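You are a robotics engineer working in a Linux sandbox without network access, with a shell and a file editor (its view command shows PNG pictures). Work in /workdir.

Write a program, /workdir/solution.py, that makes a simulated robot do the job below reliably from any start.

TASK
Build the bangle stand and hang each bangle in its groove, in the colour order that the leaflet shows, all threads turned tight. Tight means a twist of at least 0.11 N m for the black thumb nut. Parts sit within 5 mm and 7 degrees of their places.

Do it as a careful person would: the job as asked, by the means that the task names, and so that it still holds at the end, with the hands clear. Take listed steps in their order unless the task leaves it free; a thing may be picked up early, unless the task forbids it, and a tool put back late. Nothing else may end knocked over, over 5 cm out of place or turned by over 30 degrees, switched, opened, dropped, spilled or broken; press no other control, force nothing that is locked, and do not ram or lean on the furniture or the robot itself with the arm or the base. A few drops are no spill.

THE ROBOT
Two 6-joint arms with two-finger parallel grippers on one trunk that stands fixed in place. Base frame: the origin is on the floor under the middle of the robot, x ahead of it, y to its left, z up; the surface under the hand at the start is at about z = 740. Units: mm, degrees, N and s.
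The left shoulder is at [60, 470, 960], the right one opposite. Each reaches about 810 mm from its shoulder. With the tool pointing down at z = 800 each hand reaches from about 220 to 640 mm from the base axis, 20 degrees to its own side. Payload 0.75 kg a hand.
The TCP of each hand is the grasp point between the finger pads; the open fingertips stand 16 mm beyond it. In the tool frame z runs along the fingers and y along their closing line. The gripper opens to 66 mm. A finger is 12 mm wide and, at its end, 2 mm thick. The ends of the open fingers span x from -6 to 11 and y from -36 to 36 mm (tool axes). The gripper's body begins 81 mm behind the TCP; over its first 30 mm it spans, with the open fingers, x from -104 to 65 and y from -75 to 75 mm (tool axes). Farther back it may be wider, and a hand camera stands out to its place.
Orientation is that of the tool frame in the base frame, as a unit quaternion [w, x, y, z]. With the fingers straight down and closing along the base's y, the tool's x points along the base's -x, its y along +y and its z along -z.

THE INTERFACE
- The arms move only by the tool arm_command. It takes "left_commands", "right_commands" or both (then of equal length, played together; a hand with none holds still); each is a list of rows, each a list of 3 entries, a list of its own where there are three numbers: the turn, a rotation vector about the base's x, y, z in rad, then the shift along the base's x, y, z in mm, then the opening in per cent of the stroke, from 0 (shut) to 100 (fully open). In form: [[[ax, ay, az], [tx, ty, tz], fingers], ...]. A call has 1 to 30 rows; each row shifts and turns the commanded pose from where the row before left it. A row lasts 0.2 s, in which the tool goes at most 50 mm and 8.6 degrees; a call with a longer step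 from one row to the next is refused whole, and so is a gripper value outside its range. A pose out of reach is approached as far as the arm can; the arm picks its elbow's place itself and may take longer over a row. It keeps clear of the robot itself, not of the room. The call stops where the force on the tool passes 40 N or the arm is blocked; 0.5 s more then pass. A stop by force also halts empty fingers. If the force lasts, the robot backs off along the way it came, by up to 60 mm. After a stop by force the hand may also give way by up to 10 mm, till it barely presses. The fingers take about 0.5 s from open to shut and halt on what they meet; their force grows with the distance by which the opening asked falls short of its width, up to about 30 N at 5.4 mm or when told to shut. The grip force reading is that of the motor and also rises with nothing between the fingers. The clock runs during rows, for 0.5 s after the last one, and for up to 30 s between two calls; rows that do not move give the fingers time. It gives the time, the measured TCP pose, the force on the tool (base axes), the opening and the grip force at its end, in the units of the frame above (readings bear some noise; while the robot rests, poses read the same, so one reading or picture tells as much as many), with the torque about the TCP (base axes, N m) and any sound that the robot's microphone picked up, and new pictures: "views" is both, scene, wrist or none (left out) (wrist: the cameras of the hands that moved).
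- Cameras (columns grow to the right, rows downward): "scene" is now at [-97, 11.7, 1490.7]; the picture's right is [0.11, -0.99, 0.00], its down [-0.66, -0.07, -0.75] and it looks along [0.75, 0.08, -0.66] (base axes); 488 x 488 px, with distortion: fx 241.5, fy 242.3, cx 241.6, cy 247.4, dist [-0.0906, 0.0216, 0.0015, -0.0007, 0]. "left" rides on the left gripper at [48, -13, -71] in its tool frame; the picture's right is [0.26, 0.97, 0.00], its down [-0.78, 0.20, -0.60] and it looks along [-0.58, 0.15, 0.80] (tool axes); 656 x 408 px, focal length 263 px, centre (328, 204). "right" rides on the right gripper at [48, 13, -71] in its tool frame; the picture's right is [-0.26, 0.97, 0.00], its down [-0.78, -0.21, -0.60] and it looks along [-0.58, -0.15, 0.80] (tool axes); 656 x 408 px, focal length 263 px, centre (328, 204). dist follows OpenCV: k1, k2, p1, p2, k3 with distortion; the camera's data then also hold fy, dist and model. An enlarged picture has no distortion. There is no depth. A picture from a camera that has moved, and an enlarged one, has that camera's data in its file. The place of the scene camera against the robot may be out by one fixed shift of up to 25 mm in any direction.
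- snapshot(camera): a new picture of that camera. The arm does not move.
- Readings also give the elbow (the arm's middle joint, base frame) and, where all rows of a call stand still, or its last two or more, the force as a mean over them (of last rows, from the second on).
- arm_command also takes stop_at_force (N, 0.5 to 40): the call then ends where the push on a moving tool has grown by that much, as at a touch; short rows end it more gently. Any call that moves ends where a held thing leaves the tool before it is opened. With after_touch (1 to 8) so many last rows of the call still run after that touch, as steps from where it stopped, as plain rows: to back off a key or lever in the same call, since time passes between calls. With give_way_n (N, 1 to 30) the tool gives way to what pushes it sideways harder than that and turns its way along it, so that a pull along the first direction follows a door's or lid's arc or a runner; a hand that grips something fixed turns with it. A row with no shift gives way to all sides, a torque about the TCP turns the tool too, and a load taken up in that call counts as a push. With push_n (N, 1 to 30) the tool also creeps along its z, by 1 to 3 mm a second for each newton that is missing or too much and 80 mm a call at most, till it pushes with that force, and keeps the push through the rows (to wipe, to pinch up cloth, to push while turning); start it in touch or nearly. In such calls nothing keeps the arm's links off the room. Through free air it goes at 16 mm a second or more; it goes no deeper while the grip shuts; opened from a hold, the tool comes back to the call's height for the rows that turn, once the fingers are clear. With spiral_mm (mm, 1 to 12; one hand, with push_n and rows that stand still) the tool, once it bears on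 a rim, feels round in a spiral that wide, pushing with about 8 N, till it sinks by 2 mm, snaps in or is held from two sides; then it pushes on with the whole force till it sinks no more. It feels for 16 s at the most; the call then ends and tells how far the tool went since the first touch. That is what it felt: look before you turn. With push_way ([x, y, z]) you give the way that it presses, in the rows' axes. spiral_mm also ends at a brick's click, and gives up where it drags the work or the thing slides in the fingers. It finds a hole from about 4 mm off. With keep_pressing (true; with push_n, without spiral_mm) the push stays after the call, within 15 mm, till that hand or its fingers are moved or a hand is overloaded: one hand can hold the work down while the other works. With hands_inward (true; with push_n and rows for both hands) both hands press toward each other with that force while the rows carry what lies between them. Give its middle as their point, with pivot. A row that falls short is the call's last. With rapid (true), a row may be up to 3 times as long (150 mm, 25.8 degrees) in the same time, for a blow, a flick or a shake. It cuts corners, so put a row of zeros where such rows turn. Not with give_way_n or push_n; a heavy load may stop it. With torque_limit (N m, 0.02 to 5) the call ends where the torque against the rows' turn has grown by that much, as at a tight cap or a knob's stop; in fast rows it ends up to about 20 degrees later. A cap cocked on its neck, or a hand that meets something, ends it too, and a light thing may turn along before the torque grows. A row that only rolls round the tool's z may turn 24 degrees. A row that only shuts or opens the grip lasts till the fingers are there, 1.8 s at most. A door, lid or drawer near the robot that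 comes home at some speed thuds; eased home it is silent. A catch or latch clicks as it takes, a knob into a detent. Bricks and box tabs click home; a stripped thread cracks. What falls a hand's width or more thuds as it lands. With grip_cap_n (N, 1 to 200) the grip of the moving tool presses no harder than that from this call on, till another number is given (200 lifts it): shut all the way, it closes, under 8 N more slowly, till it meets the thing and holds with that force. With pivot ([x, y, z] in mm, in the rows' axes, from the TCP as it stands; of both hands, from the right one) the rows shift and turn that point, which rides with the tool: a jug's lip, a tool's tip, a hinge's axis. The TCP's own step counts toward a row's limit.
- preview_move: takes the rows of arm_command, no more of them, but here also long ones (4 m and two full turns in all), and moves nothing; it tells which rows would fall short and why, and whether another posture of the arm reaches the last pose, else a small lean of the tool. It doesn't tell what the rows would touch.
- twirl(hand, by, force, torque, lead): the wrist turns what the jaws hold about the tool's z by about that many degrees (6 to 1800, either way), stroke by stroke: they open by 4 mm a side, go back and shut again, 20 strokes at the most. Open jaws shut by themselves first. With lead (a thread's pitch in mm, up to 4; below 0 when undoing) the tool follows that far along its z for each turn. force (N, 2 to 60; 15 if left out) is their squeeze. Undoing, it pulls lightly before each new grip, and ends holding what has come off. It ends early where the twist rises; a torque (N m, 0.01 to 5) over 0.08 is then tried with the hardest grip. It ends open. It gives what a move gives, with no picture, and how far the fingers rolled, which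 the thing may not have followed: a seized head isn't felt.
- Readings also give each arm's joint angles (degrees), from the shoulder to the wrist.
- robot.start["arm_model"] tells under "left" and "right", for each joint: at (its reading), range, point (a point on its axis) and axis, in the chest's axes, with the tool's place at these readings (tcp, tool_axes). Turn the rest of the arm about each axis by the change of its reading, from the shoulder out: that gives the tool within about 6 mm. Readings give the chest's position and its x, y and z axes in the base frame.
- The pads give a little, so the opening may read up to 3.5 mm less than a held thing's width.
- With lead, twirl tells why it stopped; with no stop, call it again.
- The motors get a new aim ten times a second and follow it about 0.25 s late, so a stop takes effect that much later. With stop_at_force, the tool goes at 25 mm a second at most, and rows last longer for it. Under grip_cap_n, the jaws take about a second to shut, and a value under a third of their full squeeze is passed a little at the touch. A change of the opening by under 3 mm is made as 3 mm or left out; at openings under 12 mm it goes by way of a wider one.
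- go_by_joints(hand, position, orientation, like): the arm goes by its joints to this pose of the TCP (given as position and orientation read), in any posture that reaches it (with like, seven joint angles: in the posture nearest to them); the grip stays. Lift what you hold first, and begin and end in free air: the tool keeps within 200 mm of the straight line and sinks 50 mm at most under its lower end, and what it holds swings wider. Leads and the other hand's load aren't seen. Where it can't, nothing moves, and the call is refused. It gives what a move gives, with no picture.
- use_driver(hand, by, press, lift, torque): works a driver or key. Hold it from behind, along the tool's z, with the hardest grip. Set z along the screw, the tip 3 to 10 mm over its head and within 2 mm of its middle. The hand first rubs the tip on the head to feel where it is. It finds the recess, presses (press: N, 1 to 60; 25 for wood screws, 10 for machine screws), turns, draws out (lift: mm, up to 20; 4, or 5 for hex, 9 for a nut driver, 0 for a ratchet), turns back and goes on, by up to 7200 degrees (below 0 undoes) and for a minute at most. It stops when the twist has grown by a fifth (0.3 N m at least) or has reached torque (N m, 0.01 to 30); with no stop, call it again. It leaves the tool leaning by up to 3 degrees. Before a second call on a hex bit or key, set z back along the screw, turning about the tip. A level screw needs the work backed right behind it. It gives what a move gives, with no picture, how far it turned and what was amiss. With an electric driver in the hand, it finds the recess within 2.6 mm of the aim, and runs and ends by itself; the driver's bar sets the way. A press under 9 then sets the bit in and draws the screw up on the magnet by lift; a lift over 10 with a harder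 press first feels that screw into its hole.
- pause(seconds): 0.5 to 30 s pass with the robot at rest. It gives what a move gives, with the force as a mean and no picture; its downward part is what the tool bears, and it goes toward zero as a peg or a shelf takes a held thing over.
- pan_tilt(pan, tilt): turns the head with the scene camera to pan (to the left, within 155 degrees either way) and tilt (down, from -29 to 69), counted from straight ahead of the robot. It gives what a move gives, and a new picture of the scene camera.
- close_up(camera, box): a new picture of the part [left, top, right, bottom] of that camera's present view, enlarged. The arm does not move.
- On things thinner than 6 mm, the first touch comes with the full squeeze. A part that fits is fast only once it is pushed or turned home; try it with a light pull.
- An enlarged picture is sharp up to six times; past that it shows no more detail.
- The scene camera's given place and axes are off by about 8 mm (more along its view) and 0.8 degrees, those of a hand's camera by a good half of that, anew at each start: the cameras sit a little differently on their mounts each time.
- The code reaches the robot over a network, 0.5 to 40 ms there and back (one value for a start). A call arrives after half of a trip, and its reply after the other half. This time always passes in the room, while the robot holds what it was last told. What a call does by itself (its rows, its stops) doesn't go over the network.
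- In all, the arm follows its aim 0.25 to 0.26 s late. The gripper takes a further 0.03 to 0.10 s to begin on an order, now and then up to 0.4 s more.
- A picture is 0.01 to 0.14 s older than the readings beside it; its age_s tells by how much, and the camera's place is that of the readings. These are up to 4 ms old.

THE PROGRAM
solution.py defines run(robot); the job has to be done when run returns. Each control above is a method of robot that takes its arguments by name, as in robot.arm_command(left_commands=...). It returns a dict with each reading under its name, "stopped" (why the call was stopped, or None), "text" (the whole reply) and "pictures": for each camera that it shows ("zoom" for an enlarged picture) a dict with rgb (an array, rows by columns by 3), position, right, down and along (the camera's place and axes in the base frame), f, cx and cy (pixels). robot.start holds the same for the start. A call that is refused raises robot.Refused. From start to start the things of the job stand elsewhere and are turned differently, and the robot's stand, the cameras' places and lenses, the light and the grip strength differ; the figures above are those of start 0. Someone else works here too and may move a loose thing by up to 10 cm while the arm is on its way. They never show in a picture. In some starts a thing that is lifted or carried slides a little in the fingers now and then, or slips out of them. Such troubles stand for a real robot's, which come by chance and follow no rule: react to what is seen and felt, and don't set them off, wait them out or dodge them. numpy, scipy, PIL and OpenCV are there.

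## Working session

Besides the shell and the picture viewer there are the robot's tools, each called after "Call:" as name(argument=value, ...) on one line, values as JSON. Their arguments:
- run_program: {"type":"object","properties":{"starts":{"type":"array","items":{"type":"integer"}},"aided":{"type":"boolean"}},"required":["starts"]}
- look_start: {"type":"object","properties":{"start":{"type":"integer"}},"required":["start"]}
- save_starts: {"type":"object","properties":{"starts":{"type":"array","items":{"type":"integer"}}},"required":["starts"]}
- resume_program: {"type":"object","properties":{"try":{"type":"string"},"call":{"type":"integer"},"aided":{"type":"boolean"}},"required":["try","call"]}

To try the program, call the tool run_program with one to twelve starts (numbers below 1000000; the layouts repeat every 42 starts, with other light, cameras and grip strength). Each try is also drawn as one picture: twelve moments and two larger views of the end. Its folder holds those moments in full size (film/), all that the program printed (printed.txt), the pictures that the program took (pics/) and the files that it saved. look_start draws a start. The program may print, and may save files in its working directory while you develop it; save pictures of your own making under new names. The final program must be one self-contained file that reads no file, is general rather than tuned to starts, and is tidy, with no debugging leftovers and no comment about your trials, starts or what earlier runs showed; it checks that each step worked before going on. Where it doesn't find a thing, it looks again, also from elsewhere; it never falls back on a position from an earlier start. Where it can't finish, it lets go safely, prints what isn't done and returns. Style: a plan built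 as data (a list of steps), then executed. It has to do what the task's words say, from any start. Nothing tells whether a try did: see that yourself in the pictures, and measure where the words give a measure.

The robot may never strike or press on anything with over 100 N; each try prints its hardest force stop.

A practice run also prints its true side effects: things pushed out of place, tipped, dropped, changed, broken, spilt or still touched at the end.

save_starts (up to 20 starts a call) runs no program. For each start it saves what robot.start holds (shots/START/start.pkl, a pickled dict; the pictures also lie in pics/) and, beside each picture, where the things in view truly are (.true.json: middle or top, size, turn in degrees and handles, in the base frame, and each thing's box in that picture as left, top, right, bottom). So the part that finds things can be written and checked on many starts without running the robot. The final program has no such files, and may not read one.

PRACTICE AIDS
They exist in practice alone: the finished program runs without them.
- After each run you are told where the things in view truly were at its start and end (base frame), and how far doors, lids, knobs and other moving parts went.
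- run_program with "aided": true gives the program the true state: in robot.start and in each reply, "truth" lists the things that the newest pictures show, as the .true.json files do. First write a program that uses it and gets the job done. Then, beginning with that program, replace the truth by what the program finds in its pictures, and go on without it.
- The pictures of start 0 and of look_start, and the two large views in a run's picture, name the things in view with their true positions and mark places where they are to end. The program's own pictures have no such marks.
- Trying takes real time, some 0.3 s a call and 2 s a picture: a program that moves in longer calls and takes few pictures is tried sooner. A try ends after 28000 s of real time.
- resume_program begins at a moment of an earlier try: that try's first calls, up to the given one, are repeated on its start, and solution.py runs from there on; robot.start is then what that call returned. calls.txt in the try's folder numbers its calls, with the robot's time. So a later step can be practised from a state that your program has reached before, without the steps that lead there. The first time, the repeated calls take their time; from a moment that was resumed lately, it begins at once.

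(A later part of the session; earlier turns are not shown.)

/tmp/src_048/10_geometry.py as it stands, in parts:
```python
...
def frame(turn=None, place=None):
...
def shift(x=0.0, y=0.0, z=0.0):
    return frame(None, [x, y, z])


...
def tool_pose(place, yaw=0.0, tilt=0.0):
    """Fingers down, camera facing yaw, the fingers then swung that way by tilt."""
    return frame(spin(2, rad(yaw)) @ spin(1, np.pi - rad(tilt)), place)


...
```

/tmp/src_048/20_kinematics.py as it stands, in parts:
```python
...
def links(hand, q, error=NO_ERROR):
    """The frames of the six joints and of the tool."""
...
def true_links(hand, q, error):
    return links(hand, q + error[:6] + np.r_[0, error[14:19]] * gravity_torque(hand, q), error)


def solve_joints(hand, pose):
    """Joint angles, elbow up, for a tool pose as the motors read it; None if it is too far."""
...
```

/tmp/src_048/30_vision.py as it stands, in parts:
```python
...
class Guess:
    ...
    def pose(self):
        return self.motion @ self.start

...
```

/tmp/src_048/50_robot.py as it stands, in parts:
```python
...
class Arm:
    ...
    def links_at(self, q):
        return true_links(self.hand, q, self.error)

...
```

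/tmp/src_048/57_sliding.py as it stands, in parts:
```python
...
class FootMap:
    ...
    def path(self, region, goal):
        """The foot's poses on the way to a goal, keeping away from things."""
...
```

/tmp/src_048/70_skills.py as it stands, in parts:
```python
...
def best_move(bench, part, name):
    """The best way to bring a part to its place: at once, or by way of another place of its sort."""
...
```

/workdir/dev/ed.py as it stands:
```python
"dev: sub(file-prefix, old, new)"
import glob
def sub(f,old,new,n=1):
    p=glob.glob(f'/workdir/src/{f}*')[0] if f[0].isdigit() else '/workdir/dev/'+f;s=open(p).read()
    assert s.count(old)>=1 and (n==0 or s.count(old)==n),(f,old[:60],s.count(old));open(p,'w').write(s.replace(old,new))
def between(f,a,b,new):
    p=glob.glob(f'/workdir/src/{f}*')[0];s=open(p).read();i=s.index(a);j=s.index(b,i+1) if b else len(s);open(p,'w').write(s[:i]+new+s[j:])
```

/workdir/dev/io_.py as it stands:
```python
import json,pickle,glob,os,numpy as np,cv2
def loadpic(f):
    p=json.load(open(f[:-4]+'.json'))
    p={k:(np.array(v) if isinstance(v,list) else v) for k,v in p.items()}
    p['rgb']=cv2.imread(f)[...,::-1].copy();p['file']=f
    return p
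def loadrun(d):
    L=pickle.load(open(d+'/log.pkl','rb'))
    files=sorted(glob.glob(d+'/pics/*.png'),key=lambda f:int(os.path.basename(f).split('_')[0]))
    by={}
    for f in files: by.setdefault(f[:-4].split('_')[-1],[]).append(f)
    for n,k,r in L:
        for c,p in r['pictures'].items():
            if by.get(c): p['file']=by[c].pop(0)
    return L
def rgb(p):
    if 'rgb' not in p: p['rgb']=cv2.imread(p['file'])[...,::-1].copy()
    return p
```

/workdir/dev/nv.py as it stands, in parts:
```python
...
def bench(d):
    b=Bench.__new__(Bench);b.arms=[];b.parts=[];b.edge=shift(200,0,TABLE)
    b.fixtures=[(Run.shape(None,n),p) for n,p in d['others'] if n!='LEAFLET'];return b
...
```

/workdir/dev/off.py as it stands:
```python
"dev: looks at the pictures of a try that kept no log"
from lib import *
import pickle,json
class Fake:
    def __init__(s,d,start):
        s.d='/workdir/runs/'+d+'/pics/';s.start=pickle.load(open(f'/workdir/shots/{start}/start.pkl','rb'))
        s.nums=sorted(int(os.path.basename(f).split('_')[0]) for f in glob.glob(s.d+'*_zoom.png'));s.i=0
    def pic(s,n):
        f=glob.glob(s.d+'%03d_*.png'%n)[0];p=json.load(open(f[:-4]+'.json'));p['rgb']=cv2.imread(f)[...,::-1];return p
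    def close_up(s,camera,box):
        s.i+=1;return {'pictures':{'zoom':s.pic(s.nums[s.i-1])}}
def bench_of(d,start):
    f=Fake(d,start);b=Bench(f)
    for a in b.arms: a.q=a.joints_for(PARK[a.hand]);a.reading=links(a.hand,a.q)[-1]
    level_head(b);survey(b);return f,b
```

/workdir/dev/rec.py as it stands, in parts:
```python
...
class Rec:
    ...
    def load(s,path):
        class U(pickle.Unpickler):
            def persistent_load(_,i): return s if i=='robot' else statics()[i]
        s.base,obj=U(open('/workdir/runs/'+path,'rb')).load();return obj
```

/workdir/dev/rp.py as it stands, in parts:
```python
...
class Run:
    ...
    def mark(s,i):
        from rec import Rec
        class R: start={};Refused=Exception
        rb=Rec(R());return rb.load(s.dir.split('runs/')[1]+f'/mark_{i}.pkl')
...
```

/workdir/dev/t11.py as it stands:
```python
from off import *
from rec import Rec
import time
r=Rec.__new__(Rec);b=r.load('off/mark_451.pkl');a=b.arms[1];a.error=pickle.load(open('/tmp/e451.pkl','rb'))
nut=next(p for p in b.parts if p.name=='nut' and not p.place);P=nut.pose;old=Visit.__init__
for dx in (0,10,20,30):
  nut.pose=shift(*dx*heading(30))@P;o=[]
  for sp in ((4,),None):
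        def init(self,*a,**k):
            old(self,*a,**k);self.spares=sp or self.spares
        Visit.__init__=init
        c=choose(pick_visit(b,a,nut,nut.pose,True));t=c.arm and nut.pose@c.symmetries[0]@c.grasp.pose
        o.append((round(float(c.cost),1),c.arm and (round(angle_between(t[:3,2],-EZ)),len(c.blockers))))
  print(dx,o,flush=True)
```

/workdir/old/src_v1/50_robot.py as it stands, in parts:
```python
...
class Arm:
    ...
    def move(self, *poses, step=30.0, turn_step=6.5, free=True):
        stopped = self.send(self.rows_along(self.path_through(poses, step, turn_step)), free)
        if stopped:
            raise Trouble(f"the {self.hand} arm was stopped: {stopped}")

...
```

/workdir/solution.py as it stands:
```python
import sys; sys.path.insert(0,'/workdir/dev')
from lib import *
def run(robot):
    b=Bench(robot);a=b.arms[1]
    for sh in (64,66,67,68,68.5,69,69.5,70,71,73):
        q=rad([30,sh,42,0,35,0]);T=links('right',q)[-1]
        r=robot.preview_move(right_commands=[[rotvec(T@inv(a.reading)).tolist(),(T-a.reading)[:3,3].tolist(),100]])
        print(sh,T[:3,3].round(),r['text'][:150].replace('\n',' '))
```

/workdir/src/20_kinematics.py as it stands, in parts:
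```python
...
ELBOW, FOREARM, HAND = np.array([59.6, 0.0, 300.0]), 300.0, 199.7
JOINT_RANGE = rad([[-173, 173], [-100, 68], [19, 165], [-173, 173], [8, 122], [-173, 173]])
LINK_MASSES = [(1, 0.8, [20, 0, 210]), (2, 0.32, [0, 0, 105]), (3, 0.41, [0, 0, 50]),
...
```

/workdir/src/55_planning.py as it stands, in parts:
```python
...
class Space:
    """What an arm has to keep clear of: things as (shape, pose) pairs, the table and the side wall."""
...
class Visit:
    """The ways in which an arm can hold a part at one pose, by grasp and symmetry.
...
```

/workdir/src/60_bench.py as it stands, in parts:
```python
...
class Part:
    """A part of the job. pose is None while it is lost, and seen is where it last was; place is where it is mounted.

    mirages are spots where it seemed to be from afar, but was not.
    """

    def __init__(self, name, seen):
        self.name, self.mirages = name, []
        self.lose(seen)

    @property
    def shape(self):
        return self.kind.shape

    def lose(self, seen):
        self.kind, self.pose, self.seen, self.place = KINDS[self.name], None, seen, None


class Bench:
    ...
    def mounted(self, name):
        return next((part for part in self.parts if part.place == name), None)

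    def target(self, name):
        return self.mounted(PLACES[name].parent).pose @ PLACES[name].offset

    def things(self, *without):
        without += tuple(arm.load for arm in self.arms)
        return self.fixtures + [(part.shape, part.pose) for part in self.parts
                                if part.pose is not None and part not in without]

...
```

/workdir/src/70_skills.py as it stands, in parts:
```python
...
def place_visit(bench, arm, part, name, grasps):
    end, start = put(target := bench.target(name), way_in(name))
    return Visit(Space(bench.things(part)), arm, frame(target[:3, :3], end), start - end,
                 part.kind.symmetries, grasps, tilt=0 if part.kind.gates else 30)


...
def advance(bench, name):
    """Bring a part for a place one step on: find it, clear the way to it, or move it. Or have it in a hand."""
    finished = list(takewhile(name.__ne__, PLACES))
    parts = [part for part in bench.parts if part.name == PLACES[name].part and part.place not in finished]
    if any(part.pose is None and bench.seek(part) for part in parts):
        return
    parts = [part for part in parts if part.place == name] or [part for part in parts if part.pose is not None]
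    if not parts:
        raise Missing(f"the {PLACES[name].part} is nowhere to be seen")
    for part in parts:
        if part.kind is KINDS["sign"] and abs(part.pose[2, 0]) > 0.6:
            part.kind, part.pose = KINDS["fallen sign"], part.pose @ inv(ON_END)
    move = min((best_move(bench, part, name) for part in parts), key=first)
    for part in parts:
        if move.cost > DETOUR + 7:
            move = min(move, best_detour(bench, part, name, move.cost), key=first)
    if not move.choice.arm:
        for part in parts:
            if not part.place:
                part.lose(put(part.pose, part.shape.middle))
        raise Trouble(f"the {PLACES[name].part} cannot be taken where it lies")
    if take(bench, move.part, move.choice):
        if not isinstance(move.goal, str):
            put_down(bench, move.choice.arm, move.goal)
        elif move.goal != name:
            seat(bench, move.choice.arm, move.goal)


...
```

```bash
cd /workdir; cat > dev/t13.py <<'EOF'
from rp import *
import glob
for d in sorted(glob.glob('/workdir/runs/04[56]_*'))[int(sys.argv[1])::8]:
    R=Run.__new__(Run);R.dir=d
    if not os.path.exists(d+'/mark_28.pkl'): continue
    b=R.mark(28);o=[]
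    for p in b.parts: p.kind=KINDS[p.name]
    for a in b.arms: a.failures=[]
    for n in ('orange bangle','blue bangle','purple bangle','teal bangle','white bangle'):
        p=b.mounted(n);P=p.pose;r=[]
        for y in (-16,16):
            p.pose=b.target(n)@shift(y=y*np.sign(PLACES[n].offset[1,3]),z=2.5);r.append(round(float(min(99,best_move(b,p,n).cost))))
        p.pose=P;o.append((n[:3],r))
    print(d[-3:],o,flush=True)
EOF
(/tmp/py t13.py 0 & /tmp/py t13.py 3; wait)
cat > dev/e1.py <<'EOF'
from ed import *
sub('70','''    return Visit(Space(bench.things(part)), arm, frame(target[:3, :3], end), start - end,
''','''    return Visit(Space(bench.things(part)), arm, frame(target[:3, :3], end), (start - end) * (not part.hangs),
''')
sub('70','''        if move.cost > DETOUR + 7:
''','''        if move.cost > DETOUR + 7 and not part.hangs:
''')
sub('60','''    def lose(self, seen):''','''    @property
    def hangs(self):
        return bool(self.place) and self.name.endswith("bangle")

    def lose(self, seen):''')
sub('20','[-100, 68]','[-100, 69]')
EOF
/tmp/py e1.py; echo after; (/tmp/py t13.py 0 & /tmp/py t13.py 3; wait); /tmp/py t11.py
```

```text
338 [('ora', [11, 10]), ('blu', [4, 4]), ('pur', [6, 4]), ('tea', [3, 3]), ('whi', [2, 2])]
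347 [('ora', [5, 4]), ('blu', [4, 4]), ('pur', [6, 13]), ('tea', [2, 2]), ('whi', [2, 2])]
361 [('ora', [5, 11]), ('blu', [4, 4]), ('pur', [4, 5]), ('tea', [3, 2]), ('whi', [2, 2])]
376 [('ora', [6, 7]), ('blu', [4, 4]), ('pur', [8, 9]), ('tea', [2, 2]), ('whi', [2, 2])]
391 [('ora', [5, 4]), ('blu', [4, 4]), ('pur', [5, 7]), ('tea', [2, 2]), ('whi', [2, 2])]
401 [('ora', [4, 5]), ('blu', [4, 4]), ('pur', [4, 6]), ('tea', [2, 2]), ('whi', [2, 2])]
after
347 [('ora', [4, 3]), ('blu', [3, 3]), ('pur', [3, 3]), ('tea', [2, 2]), ('whi', [2, 2])]
338 [('ora', [10, 8]), ('blu', [3, 3]), ('pur', [3, 3]), ('tea', [3, 3]), ('whi', [2, 2])]
376 [('ora', [3, 3]), ('blu', [3, 3]), ('pur', [3, 3]), ('tea', [2, 2]), ('whi', [2, 2])]
401 [('ora', [5, 3]), ('blu', [3, 3]), ('pur', [3, 3]), ('tea', [2, 2]), ('whi', [2, 2])]
361 [('ora', [4, 4]), ('blu', [3, 3]), ('pur', [3, 3]), ('tea', [3, 2]), ('whi', [2, 2])]
391 [('ora', [4, 3]), ('blu', [2, 3]), ('pur', [3, 3]), ('tea', [2, 2]), ('whi', [2, 2])]
0 [(inf, None), (21.4, (44, 1))]
10 [(inf, None), (26.2, (49, 1))]
20 [(inf, None), (inf, None)]
30 [(inf, None), (inf, None)]
```

```bash
cd /workdir; cat > dev/t14.py <<'EOF'
from rp import *
import glob
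seen={}
for d in sorted(glob.glob('/workdir/runs/04[0-7]_*'),reverse=True):
    s=int(d.split('start')[1])
    if s%42 in seen or not os.path.exists(d+'/mark_4.pkl'): continue
    R=Run.__new__(Run);R.dir=d
    try: b=R.mark(4)
    except Exception as e: continue
    a=b.arms[1];q=solve_joints('right',tool_pose([600,-200,760],25,40));sh=SHOULDER['right']+(a.links_at(q)[-1]-links('right',q)[-1])[:3,3]
    seen[s%42]=max([round(norm((p.pose[:3,3]-sh)[:2])) for p in b.parts if p.name=='nut' and p.pose is not None] or [0])
print(sorted(seen.items(),key=lambda x:-x[1]))
e=pickle.load(open('/tmp/e451.pkl','rb'));sh=SHOULDER['right']+(true_links('right',q,e)[-1]-links('right',q)[-1])[:3,3];print(norm(np.array([664.7,-112.5])-sh[:2]))
EOF
/tmp/py t14.py; cat > /tmp/ends.py <<'EOF'
import sys,glob,json,cv2,numpy as np,os
ims=[]
for d in sorted(glob.glob('/workdir/runs/%s_*'%sys.argv[1])):
    fs=sorted(glob.glob(d+'/pics/*_zoom.png'),key=lambda f:int(os.path.basename(f).split('_')[0]))[-40:]
    H=[f for f in fs if json.load(open(f[:-4]+'.json'))['position'][2]>1300]
    W=[f for f in fs if f not in H]
    # the checks of the white and the black bangle are the fifth and sixth of ten
    k=[i for i,f in enumerate(fs) if f in H and 0<i<len(fs)-1 and fs[i-1] in W and fs[i+1] in W][-10:]
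    im=cv2.imread(fs[k[5]]);cv2.putText(im,d[-3:],(5,25),0,.8,(0,0,255),2);ims.append(im)
while len(ims)%4: ims.append(ims[0]*0)
cv2.imwrite('/tmp/m.png',np.vstack([np.hstack(ims[i:i+4]) for i in range(0,len(ims),4)]))
EOF
python /tmp/ends.py 048
```

```text
[(31, 718), (35, 697), (6, 690), (22, 683), (7, 679), (12, 676), (14, 673), (15, 665), (27, 658), (24, 654), (36, 644), (29, 644), (8, 642), (21, 636), (34, 631), (3, 631), (9, 626), (11, 624), (40, 618), (4, 615), (20, 614), (26, 612), (13, 607), (19, 607), (0, 598), (41, 586), (10, 585), (38, 576), (23, 574), (32, 564), (30, 564), (5, 562), (17, 561), (28, 552), (1, 546), (16, 545), (25, 541), (2, 520), (18, 498)]
714.1136237535759Traceback (most recent call last):
  File "/tmp/ends.py", line 9, in <module>
    im=cv2.imread(fs[k[5]]);cv2.putText(im,d[-3:],(5,25),0,.8,(0,0,255),2);ims.append(im)
                     ~^^^
IndexError: list index out of range
```

View /tmp/m.png

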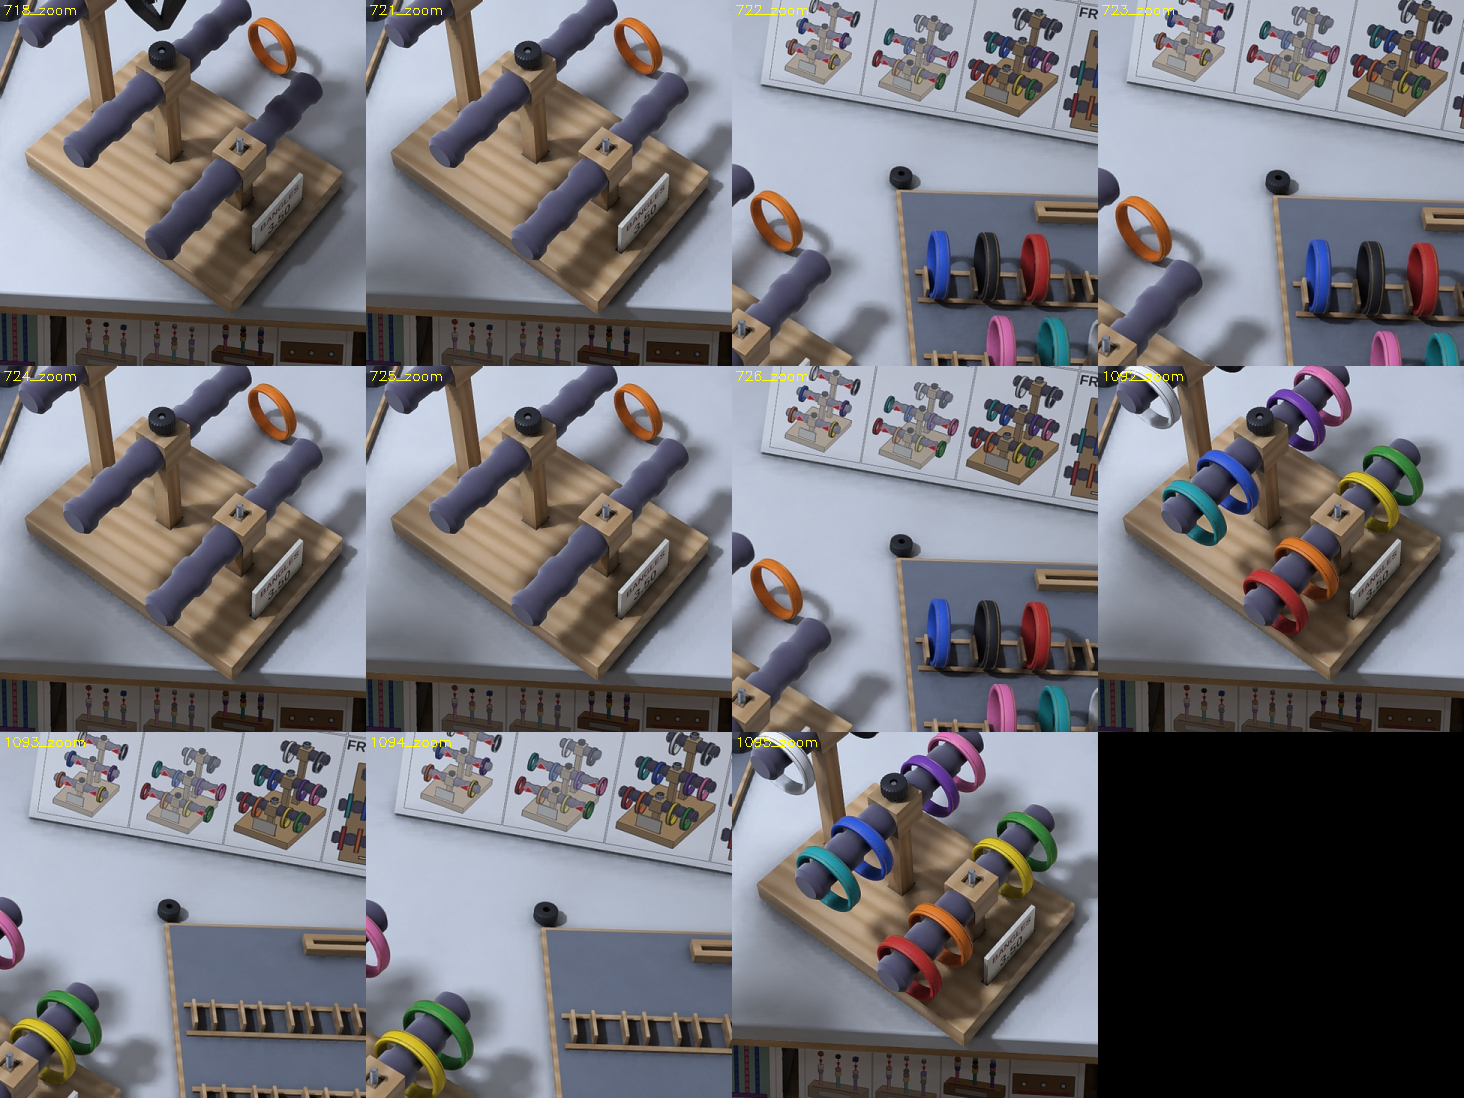

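```bash
cd /workdir; sed -i 's/\[-40:\]/[-90:]/' /tmp/ends.py; python /tmp/ends.py 048 && echo ok
```

```text
ok
```

View /tmp/m.png

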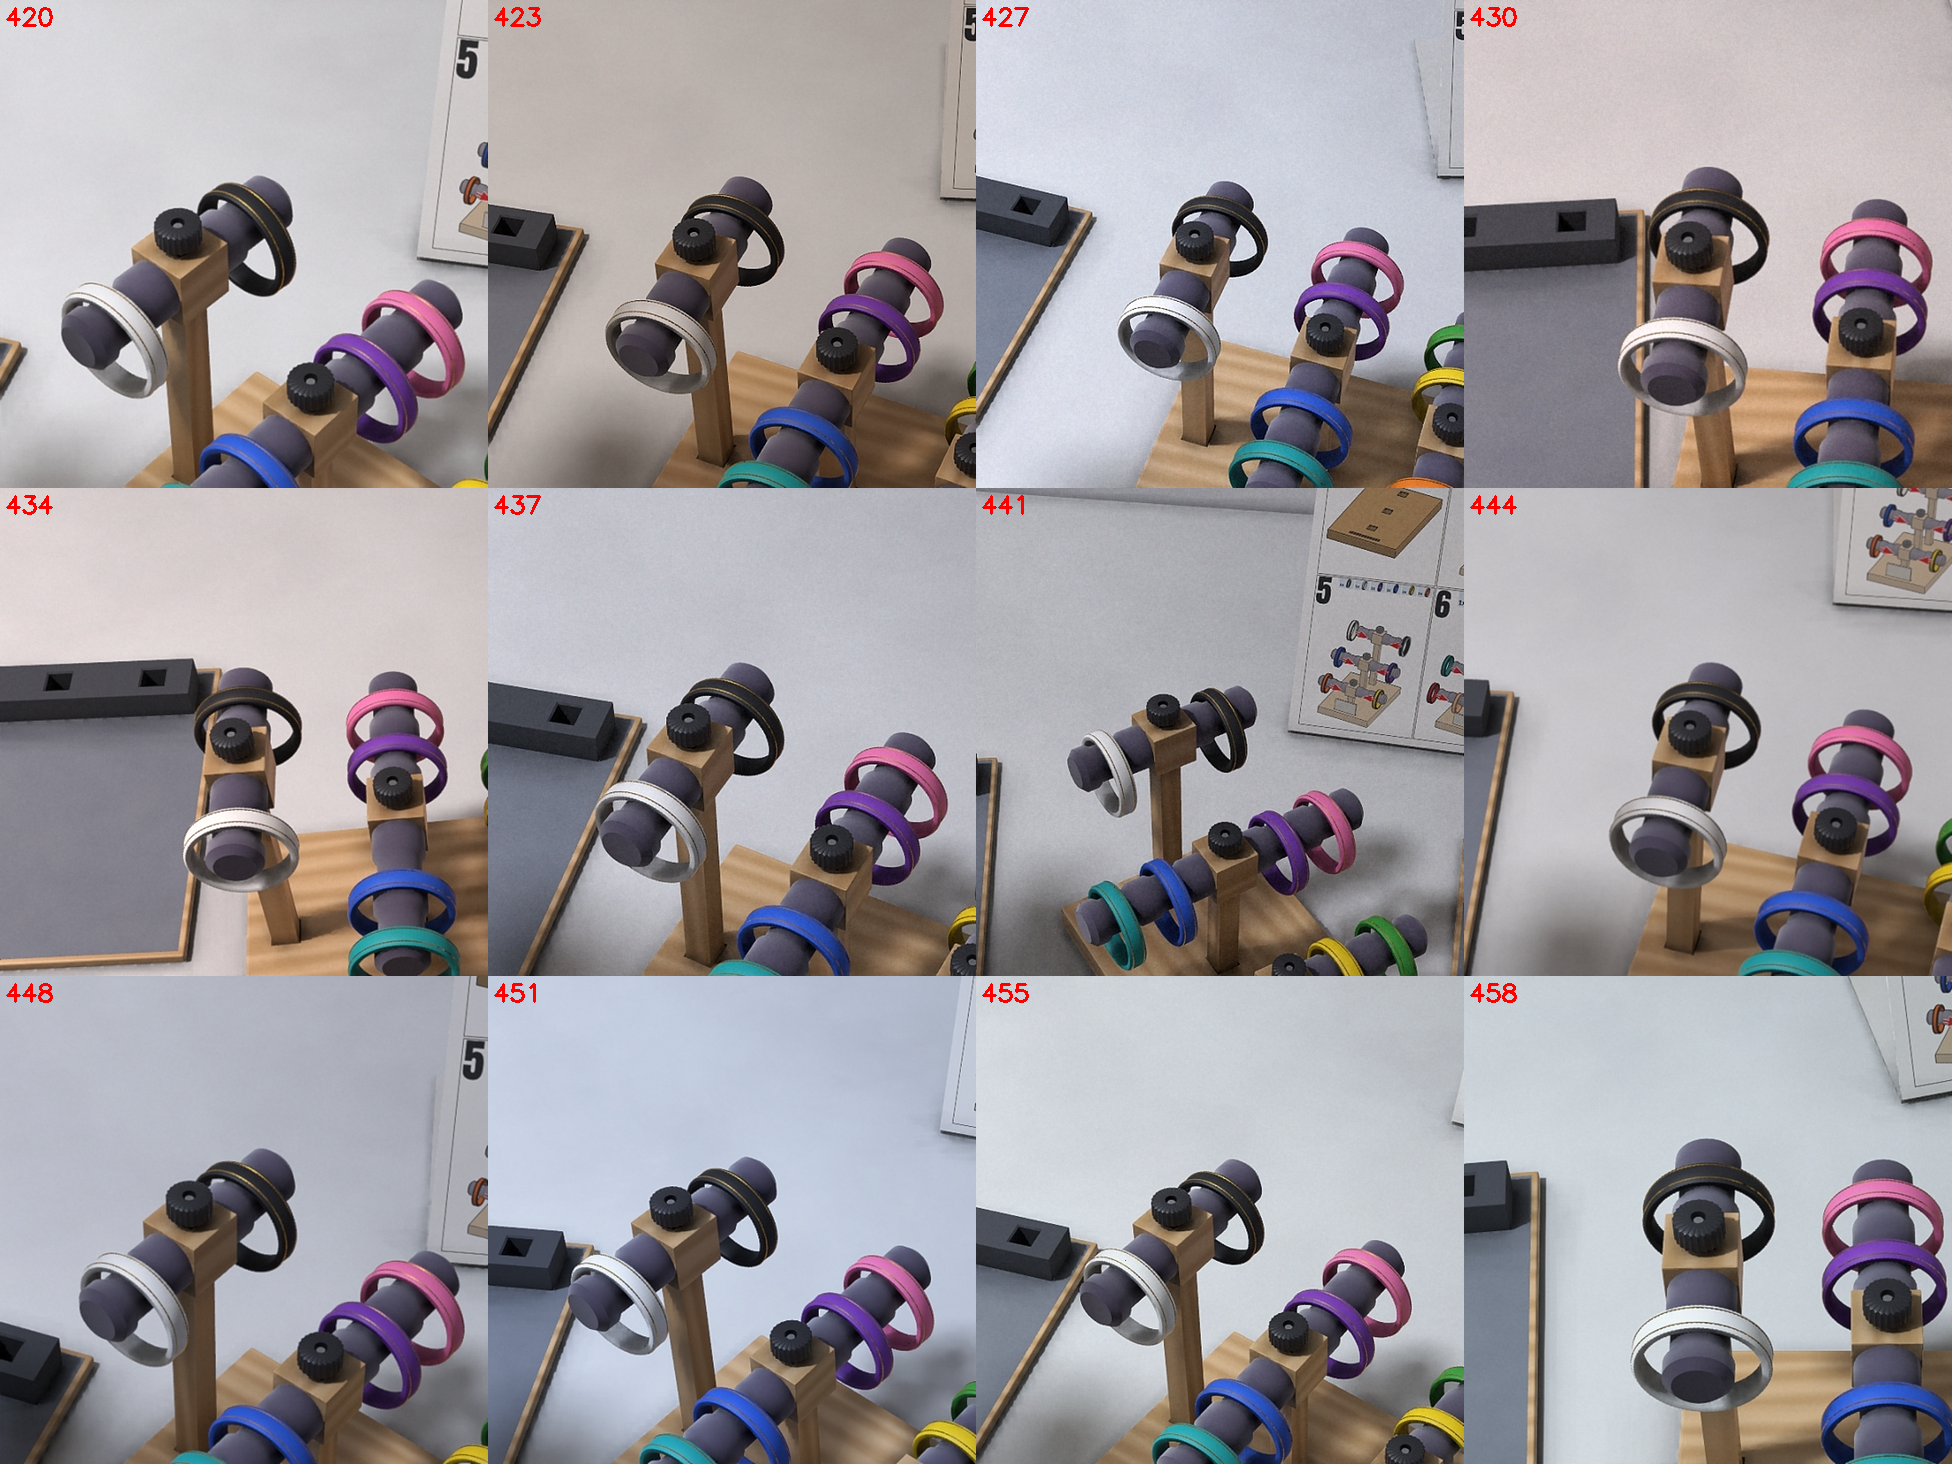

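```bash
cd /workdir; cat src/*.py > solution.py; awk 'length>120' src/*.py | wc -l; python -c "import solution; print('ok')"; wc -l solution.py; python -m pyflakes solution.py 2>&1 | head; diff -r /tmp/src_048 src | head -150
```

```text
0
ok
2862 solution.py
python3.13: No module named pyflakes
diff -r /tmp/src_048/20_kinematics.py src/20_kinematics.py
8c8
< JOINT_RANGE = rad([[-173, 173], [-100, 68], [19, 165], [-173, 173], [8, 122], [-173, 173]])
---
> JOINT_RANGE = rad([[-173, 173], [-100, 69], [19, 165], [-173, 173], [8, 122], [-173, 173]])
diff -r /tmp/src_048/55_planning.py src/55_planning.py
173,174c173,177
< def tightness(space, arm, tools, opening):
<     """The cost of passing through tool poses, for the hand and the arm; infinite if it cannot be done."""
---
> def tightness(space, arm, tools, opening, spares=(4,)):
>     """The cost of passing through tool poses, for the hand and the arm; infinite if it cannot be done.
> 
>     spares are the degrees that the joints may have to spare; less than the first costs more.
>     """
179c182,183
<     if not all(arm.allows(q, 4) and space.gap(*arm.bodies(q)[2]) > 15 for q in joints):
---
>     cost += next((2.5 * (spares[0] - spare) for spare in spares if all(arm.allows(q, spare) for q in joints)), np.inf)
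>     if cost == np.inf or not all(space.gap(*arm.bodies(q)[2]) > 15 for q in joints):
200c204
<         self.examined = np.zeros(self.cost.shape, bool)
---
>         self.examined, self.spares = np.zeros(self.cost.shape, bool), (4, 2, 0.5) if taking else (4,)
206c210
<         self.cost[option] += tightness(self.space, self.arm, tools, opening)
---
>         self.cost[option] += tightness(self.space, self.arm, tools, opening, self.spares)
diff -r /tmp/src_048/60_bench.py src/60_bench.py
17a18,23
> def on_table(foot, expected):
>     """A pose of the foot made level, and the way round that is expected: its two ends look much alike."""
>     yaw = yaw_of(foot[:3, 0])
>     return level(np.r_[foot[:2, 3], FOOT_TOP], yaw + 180 * (heading(yaw) @ expected[:3, 0] < -0.7))
> 
> 
73a80,83
>     @property
>     def hangs(self):
>         return bool(self.place) and self.name.endswith("bangle")
> 
213,214c223,226
<         guess = best_fit((Guess(FOOT, expected, ON_TABLE, nudge=nudge).fit([view], others, (reach, 5, 2))
<                           for nudge in nudges for reach in (6, 14)), 0.88)
---
>         fits = (Guess(FOOT, expected, ON_TABLE, nudge=nudge).fit([view], others, (reach, 5, 2))
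>                 for nudge in nudges for reach in (6, 14))
>         nearest = next(fits)
>         guess = best_fit(chain([nearest], fits), 0.88)
220,222c232,242
<         yaw = yaw_of(guess.pose[:3, 0])
<         yaw += 180 * (heading(yaw) @ expected[:3, 0] < -0.7)     # its two ends look much alike
<         self.move_stand(level(np.r_[guess.pose[:2, 3], FOOT_TOP], yaw))
---
>         moved, kept = (on_table(fit.pose, expected) for fit in (guess, nearest))
>         # The table's wooden edge can pass for the foot's, so a jump has to be borne out clearly.
>         sure = near(moved, kept, 3, 2) or self.edges_found(view, moved) > 1.15 * self.edges_found(view, kept)
>         self.move_stand(moved if sure else kept)
> 
>     def edges_found(self, view, foot):
>         """At how many edge points a view shows the whole stand, if its foot is at this pose."""
>         stand, motion = [part for part in self.parts if part.place], foot @ inv(self.foot.pose)
>         guesses = [Guess(part.shape, motion @ part.pose, spread(0.5, 0.5)) for part in stand]
>         match(guesses, [view], self.things(*stand), (4, 2))
>         return sum(guess.count for guess in guesses)
368a389
>         along = [] if part.kind.gates else [y * support.pose[:3, 1] for y in (-17, 17)]     # on a ridge of its roll
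370c391
<         guess = best_fit(chain([best_fit(map(fit, sunk), 0.85)], map(fit, aside)), 0.55)
---
>         guess = best_fit(chain([best_fit(map(fit, sunk + along), 0.85)], map(fit, aside)), 0.55)
diff -r /tmp/src_048/70_skills.py src/70_skills.py
186c186
<     return Visit(Space(bench.things(part)), arm, frame(target[:3, :3], end), start - end,
---
>     return Visit(Space(bench.things(part)), arm, frame(target[:3, :3], end), (start - end) * (not part.hangs),
347c347
<         if move.cost > DETOUR + 7:
---
>         if move.cost > DETOUR + 7 and not part.hangs:
```

```bash
cd /workdir; rm -rf /tmp/src_051; cp -r src /tmp/src_051; cp solution.py /tmp/solution_051.py; grep -n "chain" solution.py | head -3
```

```text
6:from itertools import chain, combinations, islice, product, takewhile
1962:        guess = best_fit(chain([nearest], fits), 0.88)
2127:        guess = best_fit(chain([best_fit(map(fit, sunk + along), 0.85)], map(fit, aside)), 0.55)
```

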